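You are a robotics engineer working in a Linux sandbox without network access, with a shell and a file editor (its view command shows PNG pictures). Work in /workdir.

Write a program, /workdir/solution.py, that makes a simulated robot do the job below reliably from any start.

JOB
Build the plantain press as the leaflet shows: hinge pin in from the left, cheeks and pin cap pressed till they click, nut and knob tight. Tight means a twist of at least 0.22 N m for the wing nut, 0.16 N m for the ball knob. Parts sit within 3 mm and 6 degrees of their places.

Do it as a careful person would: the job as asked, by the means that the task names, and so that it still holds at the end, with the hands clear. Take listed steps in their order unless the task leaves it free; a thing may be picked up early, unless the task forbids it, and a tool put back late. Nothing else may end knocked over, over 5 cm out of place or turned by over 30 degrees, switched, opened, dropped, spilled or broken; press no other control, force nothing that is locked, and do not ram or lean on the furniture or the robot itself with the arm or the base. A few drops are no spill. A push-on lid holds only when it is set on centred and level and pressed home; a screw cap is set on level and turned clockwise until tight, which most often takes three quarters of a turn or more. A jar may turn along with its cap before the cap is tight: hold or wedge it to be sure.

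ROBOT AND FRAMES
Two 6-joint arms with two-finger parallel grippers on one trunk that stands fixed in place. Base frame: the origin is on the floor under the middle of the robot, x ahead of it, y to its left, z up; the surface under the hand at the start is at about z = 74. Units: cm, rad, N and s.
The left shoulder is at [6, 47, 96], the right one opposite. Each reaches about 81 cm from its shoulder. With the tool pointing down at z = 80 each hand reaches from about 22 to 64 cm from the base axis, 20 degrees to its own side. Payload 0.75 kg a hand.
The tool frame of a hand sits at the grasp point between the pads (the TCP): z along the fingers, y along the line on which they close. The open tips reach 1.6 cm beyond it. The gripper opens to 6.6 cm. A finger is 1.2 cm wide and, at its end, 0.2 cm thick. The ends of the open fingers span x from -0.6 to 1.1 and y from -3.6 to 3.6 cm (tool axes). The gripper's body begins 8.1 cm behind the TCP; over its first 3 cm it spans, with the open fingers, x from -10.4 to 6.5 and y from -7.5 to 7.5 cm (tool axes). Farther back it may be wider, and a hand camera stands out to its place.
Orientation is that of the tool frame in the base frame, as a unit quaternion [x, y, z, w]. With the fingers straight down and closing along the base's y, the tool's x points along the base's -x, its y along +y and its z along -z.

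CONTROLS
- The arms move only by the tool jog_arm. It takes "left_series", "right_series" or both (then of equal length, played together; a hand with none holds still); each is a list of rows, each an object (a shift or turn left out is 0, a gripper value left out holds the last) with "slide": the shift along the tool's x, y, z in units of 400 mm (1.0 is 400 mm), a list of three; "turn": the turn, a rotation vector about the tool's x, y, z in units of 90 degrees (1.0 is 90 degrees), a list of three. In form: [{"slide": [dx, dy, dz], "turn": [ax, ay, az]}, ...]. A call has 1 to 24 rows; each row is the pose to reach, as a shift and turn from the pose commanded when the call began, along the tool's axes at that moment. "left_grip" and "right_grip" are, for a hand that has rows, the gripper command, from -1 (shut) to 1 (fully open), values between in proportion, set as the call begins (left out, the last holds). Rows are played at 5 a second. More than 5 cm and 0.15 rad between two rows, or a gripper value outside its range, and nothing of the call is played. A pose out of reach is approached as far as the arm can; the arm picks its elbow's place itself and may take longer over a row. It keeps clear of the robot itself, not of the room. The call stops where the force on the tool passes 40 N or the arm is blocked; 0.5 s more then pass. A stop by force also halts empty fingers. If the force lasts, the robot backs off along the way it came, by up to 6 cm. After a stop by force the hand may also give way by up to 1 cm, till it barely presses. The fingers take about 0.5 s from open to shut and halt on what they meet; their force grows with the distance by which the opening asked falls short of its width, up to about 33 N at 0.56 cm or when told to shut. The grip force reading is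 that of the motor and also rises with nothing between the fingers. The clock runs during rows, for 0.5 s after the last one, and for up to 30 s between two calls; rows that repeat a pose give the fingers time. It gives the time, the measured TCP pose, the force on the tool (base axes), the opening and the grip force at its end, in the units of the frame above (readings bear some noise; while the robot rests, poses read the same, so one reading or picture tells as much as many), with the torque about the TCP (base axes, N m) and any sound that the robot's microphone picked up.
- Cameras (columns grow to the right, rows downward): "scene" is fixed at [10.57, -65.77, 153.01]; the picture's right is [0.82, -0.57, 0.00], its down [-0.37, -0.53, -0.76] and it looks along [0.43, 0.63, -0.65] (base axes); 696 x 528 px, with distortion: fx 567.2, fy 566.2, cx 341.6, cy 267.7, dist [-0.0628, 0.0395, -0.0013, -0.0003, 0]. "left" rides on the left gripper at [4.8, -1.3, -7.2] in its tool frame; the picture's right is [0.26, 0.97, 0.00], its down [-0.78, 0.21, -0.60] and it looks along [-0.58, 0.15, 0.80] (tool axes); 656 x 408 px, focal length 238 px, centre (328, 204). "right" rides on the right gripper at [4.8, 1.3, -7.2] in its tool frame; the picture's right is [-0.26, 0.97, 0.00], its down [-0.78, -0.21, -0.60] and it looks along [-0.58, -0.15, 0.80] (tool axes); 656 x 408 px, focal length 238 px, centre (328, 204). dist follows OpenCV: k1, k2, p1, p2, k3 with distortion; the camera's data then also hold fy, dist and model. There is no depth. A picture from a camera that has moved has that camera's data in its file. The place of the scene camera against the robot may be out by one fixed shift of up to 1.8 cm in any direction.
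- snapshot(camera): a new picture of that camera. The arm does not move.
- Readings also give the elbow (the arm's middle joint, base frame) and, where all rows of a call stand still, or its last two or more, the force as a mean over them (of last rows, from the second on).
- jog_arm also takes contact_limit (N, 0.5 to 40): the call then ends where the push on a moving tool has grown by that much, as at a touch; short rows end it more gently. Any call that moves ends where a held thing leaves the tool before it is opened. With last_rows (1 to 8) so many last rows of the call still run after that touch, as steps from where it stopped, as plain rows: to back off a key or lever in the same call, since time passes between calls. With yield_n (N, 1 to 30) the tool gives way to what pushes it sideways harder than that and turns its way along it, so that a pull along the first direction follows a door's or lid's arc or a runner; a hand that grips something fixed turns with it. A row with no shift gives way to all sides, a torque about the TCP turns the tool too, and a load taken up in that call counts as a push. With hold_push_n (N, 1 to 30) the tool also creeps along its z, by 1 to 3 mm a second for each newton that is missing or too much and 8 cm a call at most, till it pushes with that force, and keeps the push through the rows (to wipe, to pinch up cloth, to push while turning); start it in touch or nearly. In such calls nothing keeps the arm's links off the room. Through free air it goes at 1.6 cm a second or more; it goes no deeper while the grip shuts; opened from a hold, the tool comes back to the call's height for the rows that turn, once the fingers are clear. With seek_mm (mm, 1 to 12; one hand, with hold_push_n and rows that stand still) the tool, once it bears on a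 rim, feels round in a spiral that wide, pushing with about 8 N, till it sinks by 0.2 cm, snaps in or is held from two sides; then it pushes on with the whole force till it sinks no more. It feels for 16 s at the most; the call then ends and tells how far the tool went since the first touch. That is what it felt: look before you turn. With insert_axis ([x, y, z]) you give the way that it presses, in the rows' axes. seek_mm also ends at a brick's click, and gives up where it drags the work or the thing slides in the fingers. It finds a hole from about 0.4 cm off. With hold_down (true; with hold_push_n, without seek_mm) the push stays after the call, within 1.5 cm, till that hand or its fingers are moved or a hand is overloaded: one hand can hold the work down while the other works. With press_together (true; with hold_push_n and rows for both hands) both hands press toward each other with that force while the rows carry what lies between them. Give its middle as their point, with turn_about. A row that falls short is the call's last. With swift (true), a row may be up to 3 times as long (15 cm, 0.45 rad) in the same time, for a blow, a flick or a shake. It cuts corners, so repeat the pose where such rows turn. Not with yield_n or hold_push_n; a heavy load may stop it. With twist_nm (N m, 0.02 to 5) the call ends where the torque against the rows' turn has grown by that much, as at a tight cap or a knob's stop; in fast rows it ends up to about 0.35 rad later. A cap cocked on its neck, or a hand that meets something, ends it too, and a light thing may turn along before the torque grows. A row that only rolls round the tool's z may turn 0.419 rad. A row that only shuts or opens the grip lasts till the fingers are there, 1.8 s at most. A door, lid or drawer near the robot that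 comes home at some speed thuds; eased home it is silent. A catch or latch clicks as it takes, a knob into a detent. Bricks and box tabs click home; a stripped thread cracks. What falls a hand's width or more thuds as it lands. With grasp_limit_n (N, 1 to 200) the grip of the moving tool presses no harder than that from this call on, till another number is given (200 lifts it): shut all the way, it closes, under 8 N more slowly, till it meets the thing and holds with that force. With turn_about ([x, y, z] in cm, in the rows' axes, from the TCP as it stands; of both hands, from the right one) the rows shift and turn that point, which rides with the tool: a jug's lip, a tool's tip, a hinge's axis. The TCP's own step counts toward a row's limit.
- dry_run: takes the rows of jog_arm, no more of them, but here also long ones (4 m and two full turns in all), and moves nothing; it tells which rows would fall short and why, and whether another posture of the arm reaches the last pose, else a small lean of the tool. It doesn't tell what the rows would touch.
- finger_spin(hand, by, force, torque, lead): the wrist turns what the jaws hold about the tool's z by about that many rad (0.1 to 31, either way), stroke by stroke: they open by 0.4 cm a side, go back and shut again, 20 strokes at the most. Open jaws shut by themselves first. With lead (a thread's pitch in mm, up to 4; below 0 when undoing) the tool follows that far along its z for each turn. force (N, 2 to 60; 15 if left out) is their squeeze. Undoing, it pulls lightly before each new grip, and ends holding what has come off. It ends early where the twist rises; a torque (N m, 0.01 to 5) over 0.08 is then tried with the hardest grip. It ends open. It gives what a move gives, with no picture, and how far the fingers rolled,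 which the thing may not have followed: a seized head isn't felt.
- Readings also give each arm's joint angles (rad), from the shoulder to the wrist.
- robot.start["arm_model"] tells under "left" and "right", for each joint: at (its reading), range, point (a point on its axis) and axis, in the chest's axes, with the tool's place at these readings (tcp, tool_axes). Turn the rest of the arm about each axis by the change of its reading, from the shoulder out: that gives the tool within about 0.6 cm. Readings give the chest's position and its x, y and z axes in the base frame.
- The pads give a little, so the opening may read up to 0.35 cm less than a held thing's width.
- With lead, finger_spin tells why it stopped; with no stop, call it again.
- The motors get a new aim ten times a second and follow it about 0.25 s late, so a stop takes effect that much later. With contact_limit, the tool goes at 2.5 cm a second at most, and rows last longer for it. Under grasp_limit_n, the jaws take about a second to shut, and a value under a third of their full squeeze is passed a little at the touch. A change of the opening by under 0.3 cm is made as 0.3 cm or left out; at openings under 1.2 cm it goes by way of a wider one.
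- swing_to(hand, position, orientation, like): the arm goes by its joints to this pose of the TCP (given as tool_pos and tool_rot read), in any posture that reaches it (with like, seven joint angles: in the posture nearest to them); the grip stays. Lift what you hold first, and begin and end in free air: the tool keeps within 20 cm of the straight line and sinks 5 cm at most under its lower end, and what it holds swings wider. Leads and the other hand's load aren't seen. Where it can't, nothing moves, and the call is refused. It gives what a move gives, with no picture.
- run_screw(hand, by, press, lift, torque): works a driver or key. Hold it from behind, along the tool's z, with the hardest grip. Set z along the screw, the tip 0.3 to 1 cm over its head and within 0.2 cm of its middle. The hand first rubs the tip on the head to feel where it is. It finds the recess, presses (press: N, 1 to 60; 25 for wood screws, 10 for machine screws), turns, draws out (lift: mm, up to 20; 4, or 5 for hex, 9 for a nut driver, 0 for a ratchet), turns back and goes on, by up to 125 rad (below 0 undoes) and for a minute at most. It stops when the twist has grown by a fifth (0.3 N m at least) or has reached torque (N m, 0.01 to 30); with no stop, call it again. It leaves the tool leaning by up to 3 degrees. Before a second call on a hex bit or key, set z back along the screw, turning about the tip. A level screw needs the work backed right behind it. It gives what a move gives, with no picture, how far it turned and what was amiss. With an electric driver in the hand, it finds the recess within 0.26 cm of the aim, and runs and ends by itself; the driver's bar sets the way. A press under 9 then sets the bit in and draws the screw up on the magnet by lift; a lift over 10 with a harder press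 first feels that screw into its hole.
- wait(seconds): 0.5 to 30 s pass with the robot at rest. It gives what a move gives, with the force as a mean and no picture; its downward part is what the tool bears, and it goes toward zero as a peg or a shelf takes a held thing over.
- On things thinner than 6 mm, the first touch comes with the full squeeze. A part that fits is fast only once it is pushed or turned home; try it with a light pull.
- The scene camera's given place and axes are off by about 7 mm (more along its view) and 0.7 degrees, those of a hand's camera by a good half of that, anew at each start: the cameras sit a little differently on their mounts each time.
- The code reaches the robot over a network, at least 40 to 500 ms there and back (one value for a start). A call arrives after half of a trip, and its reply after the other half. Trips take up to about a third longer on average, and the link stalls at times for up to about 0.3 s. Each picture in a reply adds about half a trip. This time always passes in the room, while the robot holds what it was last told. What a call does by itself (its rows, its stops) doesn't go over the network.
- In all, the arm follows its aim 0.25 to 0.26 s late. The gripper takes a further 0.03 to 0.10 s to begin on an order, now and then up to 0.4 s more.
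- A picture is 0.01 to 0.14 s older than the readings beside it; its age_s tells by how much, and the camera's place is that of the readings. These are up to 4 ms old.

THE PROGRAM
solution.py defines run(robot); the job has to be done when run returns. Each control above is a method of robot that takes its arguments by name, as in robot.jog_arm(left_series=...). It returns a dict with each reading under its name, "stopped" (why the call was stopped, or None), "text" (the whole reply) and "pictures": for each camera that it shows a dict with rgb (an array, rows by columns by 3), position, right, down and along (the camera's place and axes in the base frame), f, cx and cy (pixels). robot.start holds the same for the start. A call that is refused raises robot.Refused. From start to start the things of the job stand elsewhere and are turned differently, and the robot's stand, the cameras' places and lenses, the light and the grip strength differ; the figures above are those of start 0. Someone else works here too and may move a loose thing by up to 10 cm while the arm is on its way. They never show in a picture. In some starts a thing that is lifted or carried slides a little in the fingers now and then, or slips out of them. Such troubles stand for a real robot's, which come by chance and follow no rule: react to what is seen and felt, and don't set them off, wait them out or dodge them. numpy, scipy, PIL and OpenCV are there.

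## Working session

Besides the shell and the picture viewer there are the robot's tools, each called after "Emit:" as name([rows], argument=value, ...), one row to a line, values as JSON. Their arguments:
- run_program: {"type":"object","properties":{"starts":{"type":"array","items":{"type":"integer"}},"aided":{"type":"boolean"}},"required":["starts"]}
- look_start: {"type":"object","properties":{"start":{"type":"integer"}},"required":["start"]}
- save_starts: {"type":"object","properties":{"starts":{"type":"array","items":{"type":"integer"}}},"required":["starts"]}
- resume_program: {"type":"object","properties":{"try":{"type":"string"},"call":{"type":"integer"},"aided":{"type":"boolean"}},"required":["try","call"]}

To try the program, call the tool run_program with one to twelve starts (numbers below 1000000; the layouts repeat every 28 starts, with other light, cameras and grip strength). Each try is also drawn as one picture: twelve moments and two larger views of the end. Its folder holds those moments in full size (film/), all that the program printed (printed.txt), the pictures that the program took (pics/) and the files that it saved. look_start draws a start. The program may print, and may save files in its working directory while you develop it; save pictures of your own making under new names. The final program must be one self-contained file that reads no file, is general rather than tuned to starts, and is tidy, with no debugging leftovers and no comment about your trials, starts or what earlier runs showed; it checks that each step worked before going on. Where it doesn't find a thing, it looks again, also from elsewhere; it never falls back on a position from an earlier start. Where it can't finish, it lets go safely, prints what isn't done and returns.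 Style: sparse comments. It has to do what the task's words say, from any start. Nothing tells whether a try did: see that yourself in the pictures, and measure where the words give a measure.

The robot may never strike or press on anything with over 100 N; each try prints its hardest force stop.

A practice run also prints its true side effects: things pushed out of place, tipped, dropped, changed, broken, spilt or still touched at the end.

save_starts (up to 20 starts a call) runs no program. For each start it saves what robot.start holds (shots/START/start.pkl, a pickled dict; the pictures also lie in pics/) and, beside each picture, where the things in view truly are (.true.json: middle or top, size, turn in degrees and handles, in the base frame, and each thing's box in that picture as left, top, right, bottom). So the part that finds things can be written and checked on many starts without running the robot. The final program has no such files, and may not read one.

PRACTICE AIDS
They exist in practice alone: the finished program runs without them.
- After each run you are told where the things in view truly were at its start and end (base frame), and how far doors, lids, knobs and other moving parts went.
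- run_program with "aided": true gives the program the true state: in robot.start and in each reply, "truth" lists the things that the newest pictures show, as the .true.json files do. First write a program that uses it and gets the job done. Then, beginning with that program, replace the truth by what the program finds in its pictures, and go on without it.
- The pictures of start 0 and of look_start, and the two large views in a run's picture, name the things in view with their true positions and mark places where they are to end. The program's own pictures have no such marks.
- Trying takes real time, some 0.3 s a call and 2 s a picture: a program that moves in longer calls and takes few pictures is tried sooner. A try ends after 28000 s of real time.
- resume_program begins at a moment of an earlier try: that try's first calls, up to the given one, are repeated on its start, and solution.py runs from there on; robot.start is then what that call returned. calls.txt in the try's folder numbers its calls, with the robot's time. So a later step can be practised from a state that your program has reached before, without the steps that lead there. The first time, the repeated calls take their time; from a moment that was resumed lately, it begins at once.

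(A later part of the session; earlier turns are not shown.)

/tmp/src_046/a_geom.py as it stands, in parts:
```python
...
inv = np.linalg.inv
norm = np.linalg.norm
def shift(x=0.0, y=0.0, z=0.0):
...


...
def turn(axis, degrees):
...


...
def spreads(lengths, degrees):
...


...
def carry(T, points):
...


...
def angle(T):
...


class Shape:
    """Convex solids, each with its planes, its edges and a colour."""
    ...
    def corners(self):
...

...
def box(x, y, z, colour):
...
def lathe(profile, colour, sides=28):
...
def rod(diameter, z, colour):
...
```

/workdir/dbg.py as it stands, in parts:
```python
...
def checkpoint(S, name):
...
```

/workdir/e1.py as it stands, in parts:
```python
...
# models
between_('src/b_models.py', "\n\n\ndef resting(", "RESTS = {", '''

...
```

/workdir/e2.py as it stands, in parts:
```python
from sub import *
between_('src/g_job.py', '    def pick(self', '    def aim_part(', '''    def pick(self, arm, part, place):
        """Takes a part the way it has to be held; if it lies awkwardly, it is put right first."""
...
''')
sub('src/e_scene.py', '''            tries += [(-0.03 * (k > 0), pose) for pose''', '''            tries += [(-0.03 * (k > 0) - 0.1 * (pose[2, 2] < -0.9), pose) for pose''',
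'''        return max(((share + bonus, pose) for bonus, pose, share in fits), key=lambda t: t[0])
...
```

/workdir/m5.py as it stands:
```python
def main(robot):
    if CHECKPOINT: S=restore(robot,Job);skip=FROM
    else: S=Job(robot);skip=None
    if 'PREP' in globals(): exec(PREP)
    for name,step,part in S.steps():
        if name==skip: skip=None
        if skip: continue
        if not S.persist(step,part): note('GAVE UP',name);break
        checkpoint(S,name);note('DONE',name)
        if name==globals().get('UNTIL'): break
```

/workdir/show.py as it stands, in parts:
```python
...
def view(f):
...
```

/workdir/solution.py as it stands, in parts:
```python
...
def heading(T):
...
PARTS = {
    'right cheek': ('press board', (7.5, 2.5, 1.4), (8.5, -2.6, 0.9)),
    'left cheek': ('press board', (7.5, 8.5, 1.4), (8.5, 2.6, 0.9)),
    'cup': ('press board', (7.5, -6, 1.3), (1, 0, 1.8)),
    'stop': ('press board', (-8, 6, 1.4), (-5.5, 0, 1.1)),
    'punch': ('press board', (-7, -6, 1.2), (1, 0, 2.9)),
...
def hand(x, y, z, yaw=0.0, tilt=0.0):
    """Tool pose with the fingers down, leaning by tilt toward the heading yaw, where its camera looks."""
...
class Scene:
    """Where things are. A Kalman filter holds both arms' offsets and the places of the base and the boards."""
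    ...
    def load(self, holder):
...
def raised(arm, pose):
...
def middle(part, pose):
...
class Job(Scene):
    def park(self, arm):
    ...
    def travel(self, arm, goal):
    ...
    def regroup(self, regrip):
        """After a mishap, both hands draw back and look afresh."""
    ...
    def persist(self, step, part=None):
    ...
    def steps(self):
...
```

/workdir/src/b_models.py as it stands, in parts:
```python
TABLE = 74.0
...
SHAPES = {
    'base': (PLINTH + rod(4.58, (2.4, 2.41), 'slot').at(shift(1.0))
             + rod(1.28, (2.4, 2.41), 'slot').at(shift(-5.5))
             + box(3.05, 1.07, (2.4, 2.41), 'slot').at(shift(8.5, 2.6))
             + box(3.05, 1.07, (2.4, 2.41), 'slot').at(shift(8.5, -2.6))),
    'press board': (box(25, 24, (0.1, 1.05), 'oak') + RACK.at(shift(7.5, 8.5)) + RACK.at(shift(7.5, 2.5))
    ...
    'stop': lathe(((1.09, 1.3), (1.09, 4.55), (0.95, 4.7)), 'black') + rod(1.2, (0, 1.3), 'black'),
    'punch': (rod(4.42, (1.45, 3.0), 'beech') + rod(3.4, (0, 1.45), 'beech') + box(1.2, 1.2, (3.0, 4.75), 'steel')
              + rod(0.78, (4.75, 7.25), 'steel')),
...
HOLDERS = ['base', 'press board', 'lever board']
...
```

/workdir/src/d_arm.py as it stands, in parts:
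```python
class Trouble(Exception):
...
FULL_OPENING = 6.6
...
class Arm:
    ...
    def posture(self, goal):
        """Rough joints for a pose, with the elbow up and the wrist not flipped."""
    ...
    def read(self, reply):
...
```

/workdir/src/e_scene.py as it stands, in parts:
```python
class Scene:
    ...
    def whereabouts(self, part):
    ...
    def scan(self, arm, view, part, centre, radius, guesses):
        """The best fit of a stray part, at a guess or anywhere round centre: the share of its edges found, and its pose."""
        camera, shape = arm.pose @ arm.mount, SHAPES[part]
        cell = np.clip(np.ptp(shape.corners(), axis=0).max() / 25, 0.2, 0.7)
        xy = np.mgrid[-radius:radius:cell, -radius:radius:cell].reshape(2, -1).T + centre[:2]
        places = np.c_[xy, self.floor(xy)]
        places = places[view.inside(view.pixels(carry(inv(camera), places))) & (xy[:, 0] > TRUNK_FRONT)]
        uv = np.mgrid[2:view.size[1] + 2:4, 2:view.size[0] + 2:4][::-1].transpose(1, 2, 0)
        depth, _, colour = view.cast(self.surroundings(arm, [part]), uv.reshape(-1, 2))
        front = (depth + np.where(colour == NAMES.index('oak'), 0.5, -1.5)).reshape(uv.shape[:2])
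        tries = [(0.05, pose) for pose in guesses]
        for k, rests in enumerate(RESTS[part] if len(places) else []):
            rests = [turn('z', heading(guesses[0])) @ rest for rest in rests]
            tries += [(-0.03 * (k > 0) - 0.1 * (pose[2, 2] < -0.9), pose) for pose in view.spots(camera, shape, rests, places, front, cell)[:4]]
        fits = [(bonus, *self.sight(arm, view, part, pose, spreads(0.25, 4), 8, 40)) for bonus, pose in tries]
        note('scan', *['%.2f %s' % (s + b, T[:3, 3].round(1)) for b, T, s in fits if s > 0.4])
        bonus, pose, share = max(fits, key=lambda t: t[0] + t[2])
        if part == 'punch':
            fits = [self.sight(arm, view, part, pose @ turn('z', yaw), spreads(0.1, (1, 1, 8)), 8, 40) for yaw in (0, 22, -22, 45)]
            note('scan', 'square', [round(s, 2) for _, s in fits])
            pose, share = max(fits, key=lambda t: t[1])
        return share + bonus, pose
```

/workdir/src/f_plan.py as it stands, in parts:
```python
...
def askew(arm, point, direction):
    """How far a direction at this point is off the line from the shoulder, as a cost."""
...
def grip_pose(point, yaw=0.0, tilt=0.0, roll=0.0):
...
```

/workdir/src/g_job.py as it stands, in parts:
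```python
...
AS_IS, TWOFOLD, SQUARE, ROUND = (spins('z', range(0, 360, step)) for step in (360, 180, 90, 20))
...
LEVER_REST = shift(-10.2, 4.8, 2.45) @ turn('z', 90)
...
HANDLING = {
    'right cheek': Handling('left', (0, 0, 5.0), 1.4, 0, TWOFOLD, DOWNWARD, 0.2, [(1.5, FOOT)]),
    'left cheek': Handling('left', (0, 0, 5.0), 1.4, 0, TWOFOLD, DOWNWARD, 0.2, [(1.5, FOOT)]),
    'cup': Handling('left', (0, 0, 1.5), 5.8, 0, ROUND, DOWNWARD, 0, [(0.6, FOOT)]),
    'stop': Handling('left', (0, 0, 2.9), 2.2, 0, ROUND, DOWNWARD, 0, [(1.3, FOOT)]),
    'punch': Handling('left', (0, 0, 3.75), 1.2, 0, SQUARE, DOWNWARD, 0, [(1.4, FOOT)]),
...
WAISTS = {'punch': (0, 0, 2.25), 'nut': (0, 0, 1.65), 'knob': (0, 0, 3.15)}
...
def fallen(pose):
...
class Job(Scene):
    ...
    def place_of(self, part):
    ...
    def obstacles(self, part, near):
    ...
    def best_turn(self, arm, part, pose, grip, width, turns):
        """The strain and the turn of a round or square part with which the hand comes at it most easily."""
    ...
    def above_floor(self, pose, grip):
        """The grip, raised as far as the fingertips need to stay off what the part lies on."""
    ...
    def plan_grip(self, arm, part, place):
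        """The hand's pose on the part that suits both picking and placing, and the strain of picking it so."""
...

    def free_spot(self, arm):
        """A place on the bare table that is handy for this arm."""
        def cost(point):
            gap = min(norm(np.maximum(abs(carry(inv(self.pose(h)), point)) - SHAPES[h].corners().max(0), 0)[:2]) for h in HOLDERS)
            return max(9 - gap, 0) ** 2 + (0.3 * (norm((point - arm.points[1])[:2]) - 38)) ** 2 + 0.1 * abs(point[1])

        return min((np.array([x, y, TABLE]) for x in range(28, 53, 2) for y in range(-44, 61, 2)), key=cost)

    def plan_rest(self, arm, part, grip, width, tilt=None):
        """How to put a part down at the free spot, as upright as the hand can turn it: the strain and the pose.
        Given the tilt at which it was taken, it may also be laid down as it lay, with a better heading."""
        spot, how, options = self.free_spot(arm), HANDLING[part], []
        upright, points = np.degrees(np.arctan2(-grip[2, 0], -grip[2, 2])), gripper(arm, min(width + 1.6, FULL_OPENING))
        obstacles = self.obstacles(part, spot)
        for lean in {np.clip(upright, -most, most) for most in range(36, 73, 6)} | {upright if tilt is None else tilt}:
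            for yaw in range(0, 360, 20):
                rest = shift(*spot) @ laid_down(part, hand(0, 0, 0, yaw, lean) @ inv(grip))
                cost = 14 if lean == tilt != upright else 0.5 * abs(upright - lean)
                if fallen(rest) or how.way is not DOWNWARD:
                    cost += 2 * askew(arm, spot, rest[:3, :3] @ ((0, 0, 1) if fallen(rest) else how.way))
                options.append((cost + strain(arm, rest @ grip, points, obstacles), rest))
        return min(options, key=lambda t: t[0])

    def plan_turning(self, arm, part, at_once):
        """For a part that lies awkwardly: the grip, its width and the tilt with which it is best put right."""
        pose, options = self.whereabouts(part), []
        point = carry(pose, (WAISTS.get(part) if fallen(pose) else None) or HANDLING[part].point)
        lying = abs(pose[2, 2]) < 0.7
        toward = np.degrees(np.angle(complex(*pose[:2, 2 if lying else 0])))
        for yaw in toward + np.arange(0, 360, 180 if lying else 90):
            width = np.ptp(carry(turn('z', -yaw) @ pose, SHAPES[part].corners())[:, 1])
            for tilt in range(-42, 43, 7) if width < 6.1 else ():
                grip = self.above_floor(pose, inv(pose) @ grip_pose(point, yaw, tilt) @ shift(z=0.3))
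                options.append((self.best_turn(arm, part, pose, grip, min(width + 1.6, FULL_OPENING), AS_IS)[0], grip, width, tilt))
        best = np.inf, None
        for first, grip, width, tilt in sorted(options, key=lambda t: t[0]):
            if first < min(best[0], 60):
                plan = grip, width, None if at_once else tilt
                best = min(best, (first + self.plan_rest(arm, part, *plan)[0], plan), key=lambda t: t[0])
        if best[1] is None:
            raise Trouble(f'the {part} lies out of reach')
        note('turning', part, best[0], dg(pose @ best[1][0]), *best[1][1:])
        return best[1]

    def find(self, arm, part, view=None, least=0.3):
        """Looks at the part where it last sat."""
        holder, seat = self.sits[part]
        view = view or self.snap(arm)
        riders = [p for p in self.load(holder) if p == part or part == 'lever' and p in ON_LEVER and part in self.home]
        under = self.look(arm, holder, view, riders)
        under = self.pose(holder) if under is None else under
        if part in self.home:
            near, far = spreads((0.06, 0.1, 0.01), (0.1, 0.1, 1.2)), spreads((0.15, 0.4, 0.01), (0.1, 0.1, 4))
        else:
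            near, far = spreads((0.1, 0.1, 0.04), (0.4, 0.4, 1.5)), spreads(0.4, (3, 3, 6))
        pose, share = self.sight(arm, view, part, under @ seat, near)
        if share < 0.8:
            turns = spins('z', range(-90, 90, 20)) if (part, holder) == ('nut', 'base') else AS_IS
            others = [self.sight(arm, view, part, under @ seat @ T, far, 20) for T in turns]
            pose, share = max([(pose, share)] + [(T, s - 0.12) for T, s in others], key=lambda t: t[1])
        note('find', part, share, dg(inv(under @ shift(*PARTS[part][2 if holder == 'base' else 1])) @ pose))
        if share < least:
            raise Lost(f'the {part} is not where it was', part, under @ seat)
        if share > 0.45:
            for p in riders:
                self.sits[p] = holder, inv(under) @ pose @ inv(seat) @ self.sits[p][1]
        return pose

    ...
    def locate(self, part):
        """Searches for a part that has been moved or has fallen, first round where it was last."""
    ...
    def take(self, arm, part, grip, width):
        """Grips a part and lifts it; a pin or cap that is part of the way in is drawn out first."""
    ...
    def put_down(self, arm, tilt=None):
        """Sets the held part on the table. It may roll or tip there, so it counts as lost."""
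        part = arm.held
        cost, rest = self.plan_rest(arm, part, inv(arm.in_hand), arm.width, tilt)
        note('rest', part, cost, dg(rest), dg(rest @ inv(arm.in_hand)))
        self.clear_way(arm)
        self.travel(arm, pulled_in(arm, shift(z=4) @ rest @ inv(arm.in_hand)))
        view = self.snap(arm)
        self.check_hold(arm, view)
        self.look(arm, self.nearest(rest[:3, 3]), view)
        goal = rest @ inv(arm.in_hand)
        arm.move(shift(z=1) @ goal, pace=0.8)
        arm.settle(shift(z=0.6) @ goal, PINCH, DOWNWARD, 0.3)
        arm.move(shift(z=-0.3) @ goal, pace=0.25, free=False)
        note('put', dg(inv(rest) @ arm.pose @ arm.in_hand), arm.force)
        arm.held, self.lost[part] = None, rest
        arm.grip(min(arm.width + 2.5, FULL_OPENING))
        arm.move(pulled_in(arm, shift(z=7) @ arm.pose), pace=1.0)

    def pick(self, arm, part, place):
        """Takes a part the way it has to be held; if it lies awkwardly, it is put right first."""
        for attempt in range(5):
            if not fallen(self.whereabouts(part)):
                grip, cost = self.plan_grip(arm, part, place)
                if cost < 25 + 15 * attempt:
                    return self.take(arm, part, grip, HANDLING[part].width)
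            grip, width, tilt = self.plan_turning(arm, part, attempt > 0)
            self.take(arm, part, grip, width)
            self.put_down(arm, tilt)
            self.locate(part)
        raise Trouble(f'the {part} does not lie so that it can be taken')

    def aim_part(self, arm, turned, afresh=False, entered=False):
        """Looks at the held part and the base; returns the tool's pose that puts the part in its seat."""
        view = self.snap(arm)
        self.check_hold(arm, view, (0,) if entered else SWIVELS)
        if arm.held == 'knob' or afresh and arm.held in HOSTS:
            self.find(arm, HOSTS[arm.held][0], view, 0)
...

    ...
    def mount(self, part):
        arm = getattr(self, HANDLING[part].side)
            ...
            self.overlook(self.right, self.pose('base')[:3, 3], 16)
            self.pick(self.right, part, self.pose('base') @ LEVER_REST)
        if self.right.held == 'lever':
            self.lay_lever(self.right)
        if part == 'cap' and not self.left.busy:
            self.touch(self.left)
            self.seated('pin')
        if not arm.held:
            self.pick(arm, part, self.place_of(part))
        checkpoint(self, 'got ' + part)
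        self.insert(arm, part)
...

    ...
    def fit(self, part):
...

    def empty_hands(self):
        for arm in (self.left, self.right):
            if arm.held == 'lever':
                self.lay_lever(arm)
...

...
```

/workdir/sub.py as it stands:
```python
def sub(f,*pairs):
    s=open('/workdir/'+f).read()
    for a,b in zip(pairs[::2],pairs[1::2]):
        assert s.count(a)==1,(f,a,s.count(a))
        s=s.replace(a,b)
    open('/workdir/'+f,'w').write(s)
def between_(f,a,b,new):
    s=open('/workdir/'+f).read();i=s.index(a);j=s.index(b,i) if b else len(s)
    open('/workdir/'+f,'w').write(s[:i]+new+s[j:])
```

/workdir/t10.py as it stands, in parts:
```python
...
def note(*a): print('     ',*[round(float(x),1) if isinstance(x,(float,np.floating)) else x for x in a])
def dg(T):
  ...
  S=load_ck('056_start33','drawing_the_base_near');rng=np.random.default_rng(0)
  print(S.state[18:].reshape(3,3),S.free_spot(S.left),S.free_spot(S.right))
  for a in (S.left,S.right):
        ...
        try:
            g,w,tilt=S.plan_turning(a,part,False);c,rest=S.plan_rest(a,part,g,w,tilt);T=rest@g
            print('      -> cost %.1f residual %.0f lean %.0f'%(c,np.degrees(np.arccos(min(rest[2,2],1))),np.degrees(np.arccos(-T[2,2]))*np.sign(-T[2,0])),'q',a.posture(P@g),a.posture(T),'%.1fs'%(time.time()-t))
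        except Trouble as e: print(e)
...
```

```bash
cd /workdir; cat > e3.py <<'E'
from sub import *
between_('src/g_job.py', '    def free_spot(', '    def plan_rest(', '''    def free_spot(self, *arms):
        """A place on the bare table that is handy for these arms."""
        def cost(point):
            gap = min(norm(np.maximum(abs(carry(inv(self.pose(h)), point)) - SHAPES[h].corners().max(0), 0)[:2]) for h in HOLDERS)
            return max(9 - gap, 0) ** 2 + 0.1 * abs(point[1]) + max(0.3 * (norm((point - a.points[1])[:2]) - 38) for a in arms) ** 2

        return min((np.array([x, y, TABLE]) for x in range(28, 53, 2) for y in range(-44, 61, 2)), key=cost)

''')
sub('src/g_job.py', '''    def plan_rest(self, arm, part, grip, width, tilt=None):
        """How to put a part down at the free spot, as upright''', '''    def plan_rest(self, arm, part, spot, grip, width, tilt):
        """How to put a part down at a spot, as upright''',
'''        spot, how, options = self.free_spot(arm), HANDLING[part], []
''', '''        how, options, obstacles = HANDLING[part], [], self.obstacles(part, spot)
''', '''        obstacles = self.obstacles(part, spot)
        for lean''', '''        for lean''',
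'''askew(arm, spot, rest[:3, :3]''', '''askew(getattr(self, how.side), spot, rest[:3, :3]''',
'''        cost, rest = self.plan_rest(arm, part, inv(arm.in_hand), arm.width, tilt)''',
'''        spot = self.free_spot(arm, getattr(self, HANDLING[part].side))
        cost, rest = self.plan_rest(arm, part, spot, inv(arm.in_hand), arm.width, tilt)''')
between_('src/g_job.py', '    def plan_turning(', '    def find(self', '''    def plan_turning(self, part, at_once):
        """For a part that lies awkwardly: the arm, grip, width and tilt with which it is best put right."""
        pose, owner, options = self.whereabouts(part), getattr(self, HANDLING[part].side), []
        spots = {arm: self.free_spot(arm, owner) for arm in (self.left, self.right)}
        point = carry(pose, (WAISTS.get(part) if fallen(pose) else None) or HANDLING[part].point)
        lying = abs(pose[2, 2]) < 0.7
        toward = np.degrees(np.angle(complex(*pose[:2, 2 if lying else 0])))
        for yaw in toward + np.arange(0, 360, 180 if lying else 90):
            width = np.ptp(carry(turn('z', -yaw) @ pose, SHAPES[part].corners())[:, 1])
            for tilt in range(-42, 50, 7) if width < 6.1 else ():
                grip = self.above_floor(pose, inv(pose) @ grip_pose(point, yaw, tilt) @ shift(z=0.3))
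                for arm in spots:
                    cost = self.best_turn(arm, part, pose, grip, min(width + 1.6, FULL_OPENING), AS_IS)[0]
                    options.append((cost + 10 * (arm is not owner), arm, grip, width, tilt))
        best = np.inf, None
        for cost, arm, grip, width, tilt in sorted(options, key=lambda t: t[0]):
            if cost < min(best[0], 70):
                plan = grip, width, None if at_once else tilt
                best = min(best, (cost + self.plan_rest(arm, part, spots[arm], *plan)[0], (arm, *plan)), key=lambda t: t[0])
        if best[1] is None:
            raise Trouble(f'the {part} lies out of reach')
        note('turning', part, best[0], best[1][0].side, dg(pose @ best[1][1]), *best[1][2:])
        return best[1]

''')
between_('src/g_job.py', '    def pick(self', '    def aim_part(', '''    def prepare(self, arm, part, place):
        """The grip with which a part can be brought to a place; if it lies awkwardly, it is put right first."""
        for attempt in range(5):
            if not fallen(self.whereabouts(part)):
                grip, cost = self.plan_grip(arm, part, place)
                if cost < 25 + 15 * attempt:
                    return grip, HANDLING[part].width
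            helper, grip, width, tilt = self.plan_turning(part, attempt > 0)
            self.take(helper, part, grip, width)
            self.put_down(helper, tilt)
            self.locate(part)
        raise Trouble(f'the {part} does not lie so that it can be taken')

''')
sub('src/g_job.py', '''            self.pick(self.right, part, self.pose('base') @ LEVER_REST)
''', '''            self.take(self.right, part, *self.prepare(self.right, part, self.pose('base') @ LEVER_REST))
''', '''        if part == 'cap' and not self.left.busy:
''', '''        hold = None if arm.held else self.prepare(arm, part, self.place_of(part))
        if part == 'cap' and not self.left.busy:
''', '''        if not arm.held:
            self.pick(arm, part, self.place_of(part))
''', '''        if hold:
            self.take(arm, part, *hold)
''',
'''    def empty_hands(self):
        for arm in (self.left, self.right):
            if arm.held == 'lever':''', '''    def empty_hands(self):
        for arm in (self.left, self.right):
            if arm.held == 'lever':''')
sub('t10.py', "g,w,tilt=S.plan_turning(a,part,False);c,rest=S.plan_rest(a,part,g,w,tilt)", "b,g,w,tilt=S.plan_turning(part,False);c,rest=S.plan_rest(b,part,S.free_spot(a,b),g,w,tilt)",
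"a.posture(P@g),a.posture(T)", "b.posture(P@g),b.posture(T)", "S.free_spot(S.right))", "S.free_spot(S.right),S.free_spot(S.right,S.left))")
E
python3 e3.py; python3 t10.py | tail -32
```

```text
pin [  62.1   14.    74.9    2.3   -3.8 -117. ] fallen False
      grip pin 170.1 16 0.5
      turning pin 9.6 left [ 62.6  13.7  75.8  34.  141.6 -10.7] 1.8 35
      -> cost 7.1 residual 0 lean 31 q [ 0.54  0.99  1.11 -0.1   0.44  0.15] [ 0.87  0.63  1.84 -0.47  1.09  2.57] 0.6s
cap [45.7  2.6 77.4  0.   0.  90. ] fallen False
      grip cap 160.6 16 0.3
      turning cap 10.7 right [  46.6    1.8   78.1 -107.3 -107.3  -33.8] 1.8 -35
      -> cost 2.5 residual 0 lean -35 q [0.74 0.97 1.05 0.64 0.78 1.93] [ 1.06  0.84  1.42 -0.19  1.46 -0.26] 1.3s
cap [51.6  9.1 75.8 90.   0.   0. ] fallen True
      turning cap 60.1 left [ 51.6   8.8  75.9 119.8 119.8 -14.7] 2.0 14
      -> cost 22.3 residual 90 lean 14 q [ 0.63  1.02  0.94  0.23  1.05 -1.04] [ 1.22  0.9   1.18 -0.16  0.86  0.61] 1.6s
cap [ 52.5  -1.5  74.  -90.    0.    0. ] fallen True
      turning cap 65.5 right [  52.5   -1.6   75.8 -107.3  107.3   33.8] 2.0 35
      -> cost 17.5 residual 90 lean 35 q [ 0.63  1.13  0.82  0.63  0.91 -1.26] [ 0.69  0.47  2.25  1.42  0.53 -2.36] 1.2s
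washer [54.3  9.9 74.   0.   0.   0. ] fallen False
      grip washer 160.7 44 0.1
      turning washer 15.4 left [ 54.3   9.9  75.8  -0.  159.    0. ] 2.7 21
      -> cost 2.6 residual 0 lean 21 q [ 0.73  0.99  1.03 -0.32  0.87  0.91] [ 1.15  0.82  1.37  0.16  0.6  -0.36] 1.0s
nut [59.2 -0.8 74.   0.   0.  72. ] fallen False
      grip nut 164.8 40 0.0
the nut lies out of reach
nut [ 55.5   0.6  74.9  28.2  86.8 -28.2] fallen True
      turning nut 102.0 left [ 56.6  -0.2  75.8  43.  132.4 -16.5] 4.0 42
      -> cost 37.0 residual 90 lean 42 q [ 0.78  1.09  0.96 -0.28  0.38  0.37] [ 0.94  1.04  1.06  0.82  1.15 -1.9 ] 0.5s
nut [ 56.8  -1.7  76.  180.    0.    0. ] fallen True
the nut lies out of reach
knob [56.   4.2 73.9  0.   0.   0. ] fallen False
      grip knob 28.2 44 0.1
      turning knob 20.1 left [ 55.6   4.2  77.5  -0.  131.    0. ] 3.7 49
      -> cost 1.2 residual 1 lean 48 q [ 0.89  1.05  1.05 -1.06  0.74  1.6 ] [ 0.99  0.76  1.64  1.48  0.53 -2.02] 0.9s
knob [  60.7   -9.4   76.4   36.7  -88.5 -109.3] fallen True
the knob lies out of reach
```

```bash
cd /workdir; python3 -c "
import json;d=json.load(open('shots/0/pics/'+sorted(__import__('os').listdir('shots/0/pics'))[-1].split('.')[0]+'.true.json'));print(json.dumps(d)[:1500])"; cat > m6.py <<'E'
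NAME={'right cheek':'hinge cheek','left cheek':'hinge cheek','cup':'cup mould','stop':'stop','punch':'punch','pin':'hinge pin','cap':'pin cap','washer':'washer','nut':'wing nut','knob':'ball knob','lever':'press lever'}
TRUTH=[None]
_snap2=Scene.snap
def snap2(self,arm):
    class R:
        def snapshot(s,**k):
            out=robot.snapshot(**k);TRUTH[0]=out.get('truth');return out
    robot,self.robot=self.robot,R()
    try: return _snap2(self,arm)
    finally: self.robot=robot
Scene.snap=snap2
_locate=Job.locate
def locate2(self,part):
    try: _locate(self,part)
    finally:
        ts=[t for t in TRUTH[0] or [] if NAME[part] in t.get('name','') and 'board' not in t['name']]
        P=None if part in self.lost else self.whereabouts(part)
        note('LOCATED',part,None if P is None else (middle(part,P).round(1),'z',P[:3,2].round(2),'yaw %.0f'%heading(P)),'TRUTH',[[t.get(k) for k in ('centre','size','yaw')] for t in ts])
Job.locate=locate2
def drop(S,part,rng):
    arm=getattr(S,HANDLING[part].side);place=S.pose('base')@shift(*PARTS[part][2])
    S.take(arm,part,*S.prepare(arm,part,place))
    s=rng.uniform(0.1,0.75);T=arm.pose;T=shift(*(s*(place-T)[:2,3]))@T@turn('y',rng.uniform(-20,20))@turn('x',rng.uniform(-15,15))
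    S.travel(arm,raised(arm,T));S.lost[part]=arm.pose@arm.in_hand;arm.held=None
    arm.grip(FULL_OPENING,8);note('DROPPED',part,S.lost[part][:3,3])
def regain(S,part):
    arm=getattr(S,HANDLING[part].side);place=S.pose('base')@shift(*PARTS[part][2])
    for p in list(S.lost): S.locate(p)
    if not arm.held: S.take(arm,part,*S.prepare(arm,part,place))
    s=1 if arm is S.left else -1
    S.travel(arm,hand(42+2*len(part),s*52 if s>0 else -42,79));arm.held=None;arm.grip(FULL_OPENING);S.park(arm)
def main(robot):
    rng=np.random.default_rng(int(abs(robot.start['left_tool_pos'][0])*1000)+SEED)
    S=Job(robot)
    for name,step,part in S.steps()[:2]: assert S.persist(step,part)
    checkpoint(S,'ready')
    groups=GROUPS[rng.integers(len(GROUPS))]
    for part in groups:
        try: drop(S,part,rng)
        except Trouble as e:
            note('SETUP',e)
            if not isinstance(e,Lost): continue
            S.sits.pop(part,None);S.lost[part]=e.pose
        checkpoint(S,'dropped '+part);S.regroup(False)
        ok=S.persist(S.fit if part in ('right cheek','left cheek','cup','stop','punch') and part not in SKIP else lambda p:regain(S,p),part)
        note('RESULT',part,ok)
        if not ok: S.persist(S.empty_hands);S.lost.clear()
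SEED=0;SKIP=['punch']
GROUPS=[['knob','nut','right cheek','stop'],['washer','cap','punch','cup'],['cap','pin','left cheek','stop'],['knob','nut','punch','pin']]
E
./build.sh m5.py 056_start33 trouble_punch_0 punch; echo "UNTIL='punch'" >> solution.py; echo "PREP='S.regroup(False)'" >> solution.py
```

```text
{"time_s": 0.0, "things": [{"name": "press base", "centre": [58.1, 11.1, 75.2], "size": [12.0, 24.0, 2.4], "yaw": -87.0, "tilt": 0, "foot_top_z": [74.0, 76.4], "box": [260, 234, 388, 317]}, {"name": "lever stop", "centre": [44.3, 41.8, 77.7], "size": [2.2, 2.2, 4.7], "yaw": -89.0, "tilt": 0, "foot_top_z": [75.4, 80.1]}, {"name": "cup mould", "centre": [60.1, 30.2, 76.6], "size": [5.8, 5.8, 2.6], "yaw": -89.0, "tilt": 0, "foot_top_z": [75.3, 77.9], "box": [274, 210, 300, 231]}, {"name": "punch", "centre": [45.6, 29.9, 78.8], "size": [4.4, 4.4, 7.3], "yaw": -89.0, "tilt": 0, "foot_top_z": [75.2, 82.5], "box": [236, 233, 240, 247]}, {"name": "press lever", "centre": [48.5, -17.2, 78.1], "size": [3.6, 22.9, 3.8], "yaw": -92.0, "tilt": 0, "foot_top_z": [76.2, 80.0], "box": [305, 336, 430, 416]}, {"name": "hinge pin", "centre": [51.8, 38.9, 76.8], "size": [1.8, 1.8, 9.2], "yaw": 1.0, "tilt": 90, "foot_top_z": [75.8, 77.8], "box": [230, 203, 248, 225]}, {"name": "thick washer", "centre": [41.1, -8.4, 76.3], "size": [2.8, 2.7, 0.5], "yaw": -92.0, "tilt": 0, "foot_top_z": [76.1, 76.6], "box": [296, 357, 313, 371]}, {"name": "hinge cheek", "centre": [59.8, 44.7, 79.4], "size": [1.4, 4.4, 8.0], "yaw": -89.0, "tilt": 0, "foot_top_z": [75.3, 83.4], "box": [245, 181, 257, 197]}, {"name": "hinge cheek", "centre": [59.9, 38.7, 79.4], "size": [1.4, 4.4, 8.0], "yaw": -89.0, "tilt": 0, "foot_top_z": [75.3, 83.4], "box": [256, 186, 277, 208]}, {"name": "pin cap", "centre": [41.3, -1.9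, 76.2], "s
056_start33 call 227
```

Emit:
resume_program(try="056_start33", call=227)

```text
start 33: the program ran to its end; ended at 571 s after 84 calls; force stops 0; side effects: none; picture: runs/057_start33/film.png
truly, at the start (base frame, cm): press base middle [60.1, 11.0, 75.2], turned -93.0 degrees; lever stop middle [50.7, 40.2, 77.7], turned -71.0 degrees; cup mould middle [69.2, 33.7, 76.6], turned -71.0 degrees; punch middle [55.5, 29.1, 78.8], turned -71.0 degrees; press lever middle [53.9, -22.6, 78.1], turned -82.0 degrees; hinge pin middle [58.7, 39.6, 76.8], turned 19.0 degrees; thick washer middle [45.1, -15.2, 76.3], turned -82.0 degrees; hinge cheek middle [64.6, 47.5, 79.4], turned -71.0 degrees; hinge cheek middle [66.5, 41.8, 79.4], turned -71.0 degrees; pin cap middle [44.2, -8.8, 76.2], turned 8.0 degrees; wing nut middle [52.4, -9.1, 76.3], turned -82.0 degrees; ball knob middle [60.0, -9.6, 77.7], turned -82.0 degrees; lever board middle [53.2, -15.1, 75.4], turned -82.0 degrees
truly, at the end (base frame, cm): press base middle [37.1, 6.1, 75.2], turned -94.0 degrees; lever stop middle [31.6, 6.5, 77.5], turned -142.0 degrees; cup mould middle [38.1, 5.9, 77.1], turned -90.0 degrees; punch middle [38.2, 5.9, 80.6], turned 176.0 degrees; press lever middle [53.9, -22.6, 78.1], turned -82.0 degrees; hinge pin middle [58.5, 39.5, 76.8], turned 19.0 degrees; thick washer middle [45.1, -15.2, 76.3], turned -82.0 degrees; hinge cheek middle [45.7, 8.1, 79.0], turned -95.0 degrees; hinge cheek middle [45.4, 2.9, 79.0], turned -94.0 degrees; pin cap middle [44.2, -8.8, 76.2], turned 8.0 degrees; wing nut middle [52.4, -9.1, 76.3], turned -82.0 degrees; ball knob middle [60.0, -9.6, 77.7], turned -82.0 degrees; lever board middle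 [53.2, -15.1, 75.4], turned -82.0 degrees; press board middle [59.9, 37.0, 75.4], turned -71.0 degrees
[236 403s v1] locate punch 0 0.97 0.85 [61.4  21.35 77.64 98.17 76.38 18.26]
[236 403s v1] turning punch 14.24 left [ 62.71  20.38  77.33  45.5  138.82 -14.35] 4.42 35
[247 427s v4] rest punch 14.21 [32.82 24.7  76.86 93.32 45.4   5.45] [ 33.85  22.98  77.01  73.99 128.16 -23.33]
[253 442s v5] put [ 0.19  0.08  0.23 -0.74  0.1  -0.06] [-1.1  0.8  2. ]
[260 461s v7] locate punch 0 0.96 0.93 [32.12 24.1  76.2  89.96 11.85 33.23]
[260 461s v7] turning punch 1.93 left [  33.54   21.5    76.87  -78.98 -133.06  -19.69] 4.43 None
[270 482s v10] rest punch 0.9 [34.03 21.99 74.03 -0.17 -0.83  3.3 ] [ 34.03  22.46  77.    98.99  83.06 -58.48]
[275 498s v11] put [ 0.12 -0.14  0.06 -0.62 -0.17 -0.05] [-2.9  0.8  5.7]
[283 521s v13] locate punch 0 1.03 1.01 [34.12 22.01 74.01 -0.3  -0.93  0.65]
```

```bash
cd /workdir; cut -c1-200 runs/057_start33/notes.txt | grep -v "snapshot" | head -90; python3 show.py 057 1 None 1 2 4 5 7 10 11 13
```

```text
[234 392s v0] look press board 0.9
[234 392s v0] scan 0.62 [63.1 20.5 74. ] 0.65 [63.  20.6 74.2] 0.84 [61.6 21.8 76.1] 0.51 [64.2 19.4 76.2] 0.47 [63.3 18.6 76.1] 0.45 [64.6 20.8 76.2] 0.97 [61.3 21.6 77.2] 0.59 [61.5 19.4 77.2] 0.51 
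[234 392s v0] scan square [np.float64(1.0), np.float64(1.0), np.float64(1.0), np.float64(1.0)]
[236 403s v1] look press board 1.0
[236 403s v1] scan 0.77 [61.4 21.4 77.6] 0.42 [63.  20.5 73.7] 0.45 [63.  20.5 73.6] 0.74 [61.4 21.9 76.2] 0.43 [61.3 19.5 76.4] 0.72 [61.4 21.4 77.6] 0.65 [61.5 19.7 76.8] 0.39 [62.8 19.  77.3]
[236 403s v1] scan square [np.float64(0.73), np.float64(0.71), np.float64(0.75), np.float64(0.72)]
[236 403s v1] locate punch 0 0.97 0.85 [61.4  21.35 77.64 98.17 76.38 18.26]
[236 403s v1] turning punch 14.24 left [ 62.71  20.38  77.33  45.5  138.82 -14.35] 4.42 35
[239 413s v2] look press board 1.0
[239 413s v2] find punch 0.48 [  3.52  -9.33   2.4  108.51  59.17   7.5 ]
[241 415s v3] look press board 1.0
[241 415s v3] find punch 0.68 [  3.47  -9.23   2.23 108.56  59.15   7.29]
[244 422s v3] at grip [ 0.07 -0.06 -0.    0.08  0.02 -0.27]
[245 423s v3] width 4.47
[247 427s v4] hold 0.68 7 4.47 [ -0.18  -0.04  -0.25   0.18 -19.67   0.11]
[247 427s v4] rest punch 14.21 [32.82 24.7  76.86 93.32 45.4   5.45] [ 33.85  22.98  77.01  73.99 128.16 -23.33]
[250 435s v5] hold 0.88 7 4.33 [ -0.16  -0.02  -0.34   0.01 -21.38   0.11]
[250 435s v5] look base 0.95
[253 442s v5] put [ 0.19  0.08  0.23 -0.74  0.1  -0.06] [-1.1  0.8  2. ]
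[258 451s v6] look base 0.91
[258 451s v6] scan 0.88 [32.1 24.1 76.5] 0.64 [33.1 22.3 74. ] 0.82 [32.2 24.  76.2] 0.86 [32.2 24.  76.2] 0.65 [32.3 23.5 77.3] 0.53 [32.4 23.6 77.2]
[258 451s v6] scan square [np.float64(0.87), np.float64(0.87), np.float64(0.85), np.float64(0.91)]
[260 461s v7] look base 0.92
[260 461s v7] scan 0.89 [32.1 24.1 76.2] 0.52 [33.2 22.2 73.9] 0.82 [32.2 24.1 76.1] 0.78 [32.2 24.1 76.1] 0.46 [31.4 22.1 76.4] 0.65 [32.2 23.5 77.3] 0.64 [32.2 23.4 77.3] 0.41 [31.7 22.4 77.5]
[260 461s v7] scan square [np.float64(0.87), np.float64(0.84), np.float64(0.86), np.float64(0.81)]
[260 461s v7] locate punch 0 0.96 0.93 [32.12 24.1  76.2  89.96 11.85 33.23]
[260 461s v7] turning punch 1.93 left [  33.54   21.5    76.87  -78.98 -133.06  -19.69] 4.43 None
[263 470s v8] look base 0.92
[263 470s v8] find punch 0.72 [-6.87 17.6  -0.81 89.97 14.73 36.39]
[265 472s v9] look base 0.86
[265 472s v9] find punch 0.78 [-6.91 17.59 -0.94 89.82 15.48 35.34]
[267 477s v9] at grip [-0.12  0.04  0.19  0.3  -0.21 -0.52]
[268 478s v9] width 4.26
[270 482s v10] hold 0.7 7 4.26 [ 0.08  0.05 -0.15 -0.14  0.09  0.89]
[270 482s v10] rest punch 0.9 [34.03 21.99 74.03 -0.17 -0.83  3.3 ] [ 34.03  22.46  77.    98.99  83.06 -58.48]
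[273 494s v11] hold 0.73 7 4.26 [ 0.08  0.04 -0.16 -0.09 -0.21  0.96]
[273 494s v11] look base 0.88
[275 498s v11] put [ 0.12 -0.14  0.06 -0.62 -0.17 -0.05] [-2.9  0.8  5.7]
[281 512s v12] look base 0.92
[281 512s v12] scan 1.03 [34.1 22.  74. ] 0.93 [34.1 22.  74. ] 0.90 [34.3 21.9 73.8] 0.47 [32.3 22.  76.2] 0.53 [33.  23.2 76.4] 0.61 [32.4 21.7 77. ] 0.60 [33.5 23.6 77. ] 0.58 [33.1 23.4 77. ]
[281 512s v12] scan square [np.float64(0.98), np.float64(0.94), np.float64(0.97), np.float64(0.84)]
[283 521s v13] look base 0.94
[283 521s v13] scan 0.98 [34.1 22.  74. ] 0.93 [34.1 22.  74. ] 0.93 [34.2 22.  74. ] 0.43 [32.1 22.  76.3] 0.51 [32.9 23.2 76.4] 0.57 [32.4 22.2 76.9] 0.53 [34.8 23.4 77.1] 0.53 [33.7 20.5 77.1] 0.55
[283 521s v13] scan square [np.float64(0.95), np.float64(0.93), np.float64(0.9), np.float64(0.81)]
[283 521s v13] locate punch 0 1.03 1.01 [34.12 22.01 74.01 -0.3  -0.93  0.65]
[283 521s v13] grip punch 0.36 0 0.35
[286 529s v14] look base 0.93
[286 529s v14] find punch 0.92 [-4.85 15.68 -2.9  -0.08 -0.97  4.87]
[288 531s v15] look base 0.92
[288 531s v15] find punch 0.92 [-4.8  15.69 -2.89  0.18 -0.7   5.13]
[292 538s v15] at grip [ 0.06 -0.   -0.01  0.14  0.23 -0.1 ]
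[293 540s v15] width 1.09
[295 543s v16] hold 0.87 7 1.09 [-0.06  0.01  0.01 -0.17 -0.37 -0.13]
[295 543s v16] checkpoint got punch
[298 553s v17] hold 0.89 7 1.09 [-0.06 -0.    0.   -0.37 -0.13  0.06]
[298 553s v17] look base 0.92
[300 555s v18] hold 0.9 7 1.09 [-0.06  0.    0.   -0.32 -0.11  0.06]
[300 555s v18] look base 0.94
[302 558s v19] hold 0.89 7 1.09 [-0.06 -0.    0.   -0.35 -0.09  0.05]
[302 558s v19] look base 0.92
[304 561s v19] over 1.4 [ 0.06  0.05  1.59  0.22  0.12 -0.05]
[306 563s v20] hold 0.78 7 1.09 [-0.07  0.   -0.02 -0.13  0.47  0.08]
[306 563s v20] look base 0.88
[306 563s v20] probe [-0.15 -0.07  1.09 -0.35  1.31 -0.18] [-1.1  0.9  0.9]
[308 566s v21] hold 0.83 1 1.09 [-0.08  0.   -0.06  0.12  1.03 -0.1 ]
[308 566s v21] look base 0.88
[308 566s v21] down [-0.01 -0.02  0.05 -0.24  0.68  0.06] [-3.1  3.3 -0.2]
[311 570s v22] look base 0.96
[311 570s v22] find punch 0.83 [  0.06  -0.07   0.03   0.01  -0.01 -89.8 ]
[311 570s v22] checkpoint in punch
[311 570s v22] checkpoint punch
[311 570s v22] DONE punch
```

View /workdir/v/a.png

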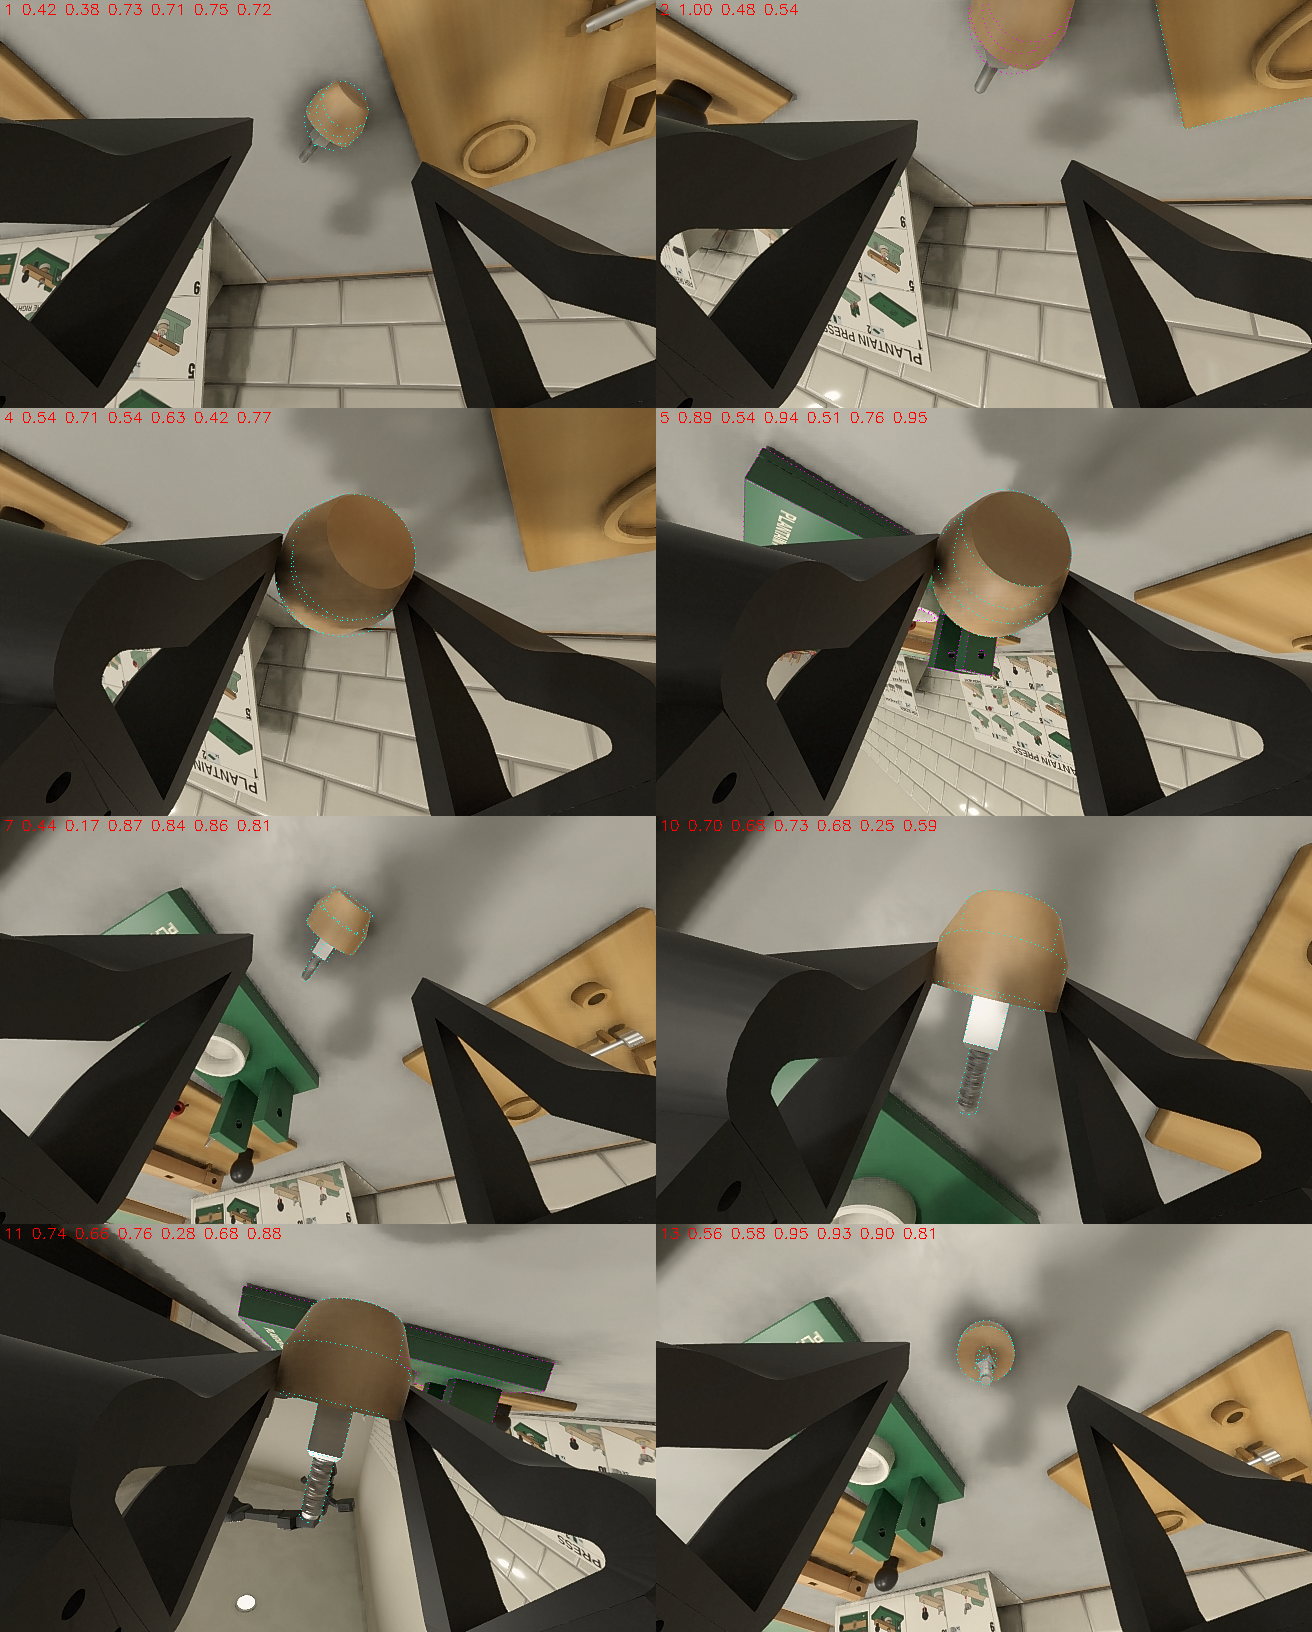

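```bash
cd /workdir; cat > t11.py <<'E'
exec(open('/workdir/show.py').read().split("if __name__")[0])
F=load('057');items=[]
for k in (5,7,9,10,11):
    f=F[k];t=max([t for t in f['fits'] if t[0][0][3]=='beech'],key=lambda t:t[6]);items.append((view(f),t))
def mk(r,h,R=2.21): return (lathe(((r,0),(R,h),(R,3.0)),'beech')+box(1.2,1.2,(3.0,4.75),'steel')+rod(0.78,(4.75,7.25),'steel'))
for r in (1.5,1.58,1.66,1.74):
    print(r,[round(np.mean([v.fit(mk(r,h),t[5],spreads(.1,2),Shape(t[3]),6,step=2)[1] for v,t in items]),3) for h in (1.0,1.2,1.45,1.7)])
print('old',np.mean([v.fit(SHAPES['punch'],t[5],spreads(.1,2),Shape(t[3]),6,step=2)[1] for v,t in items]))
E
python3 t11.py
```

```text
1.5 [np.float64(0.823), np.float64(0.881), np.float64(0.928), np.float64(0.877)]
1.58 [np.float64(0.823), np.float64(0.883), np.float64(0.929), np.float64(0.895)]
1.66 [np.float64(0.791), np.float64(0.88), np.float64(0.909), np.float64(0.875)]
1.74 [np.float64(0.795), np.float64(0.848), np.float64(0.85), np.float64(0.831)]
old 0.7952320198149222
```

```bash
cd /workdir; python3 - <<'E'
from sub import *
sub('src/b_models.py', """    'punch': (rod(4.42, (1.45, 3.0), 'beech') + rod(3.4, (0, 1.45), 'beech') + box(1.2, 1.2, (3.0, 4.75), 'steel')""",
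"""    'punch': (lathe(((1.56, 0), (2.21, 1.45), (2.21, 3.0)), 'beech') + box(1.2, 1.2, (3.0, 4.75), 'steel')""")
sub('m6.py',"('centre','size','yaw')","('centre','yaw','tilt')")
sub('src/e_scene.py',"[round(s, 2) for _, s in fits]","np.array([s for _, s in fits])")
E
./build.sh m6.py
```

```text
(no output)
```

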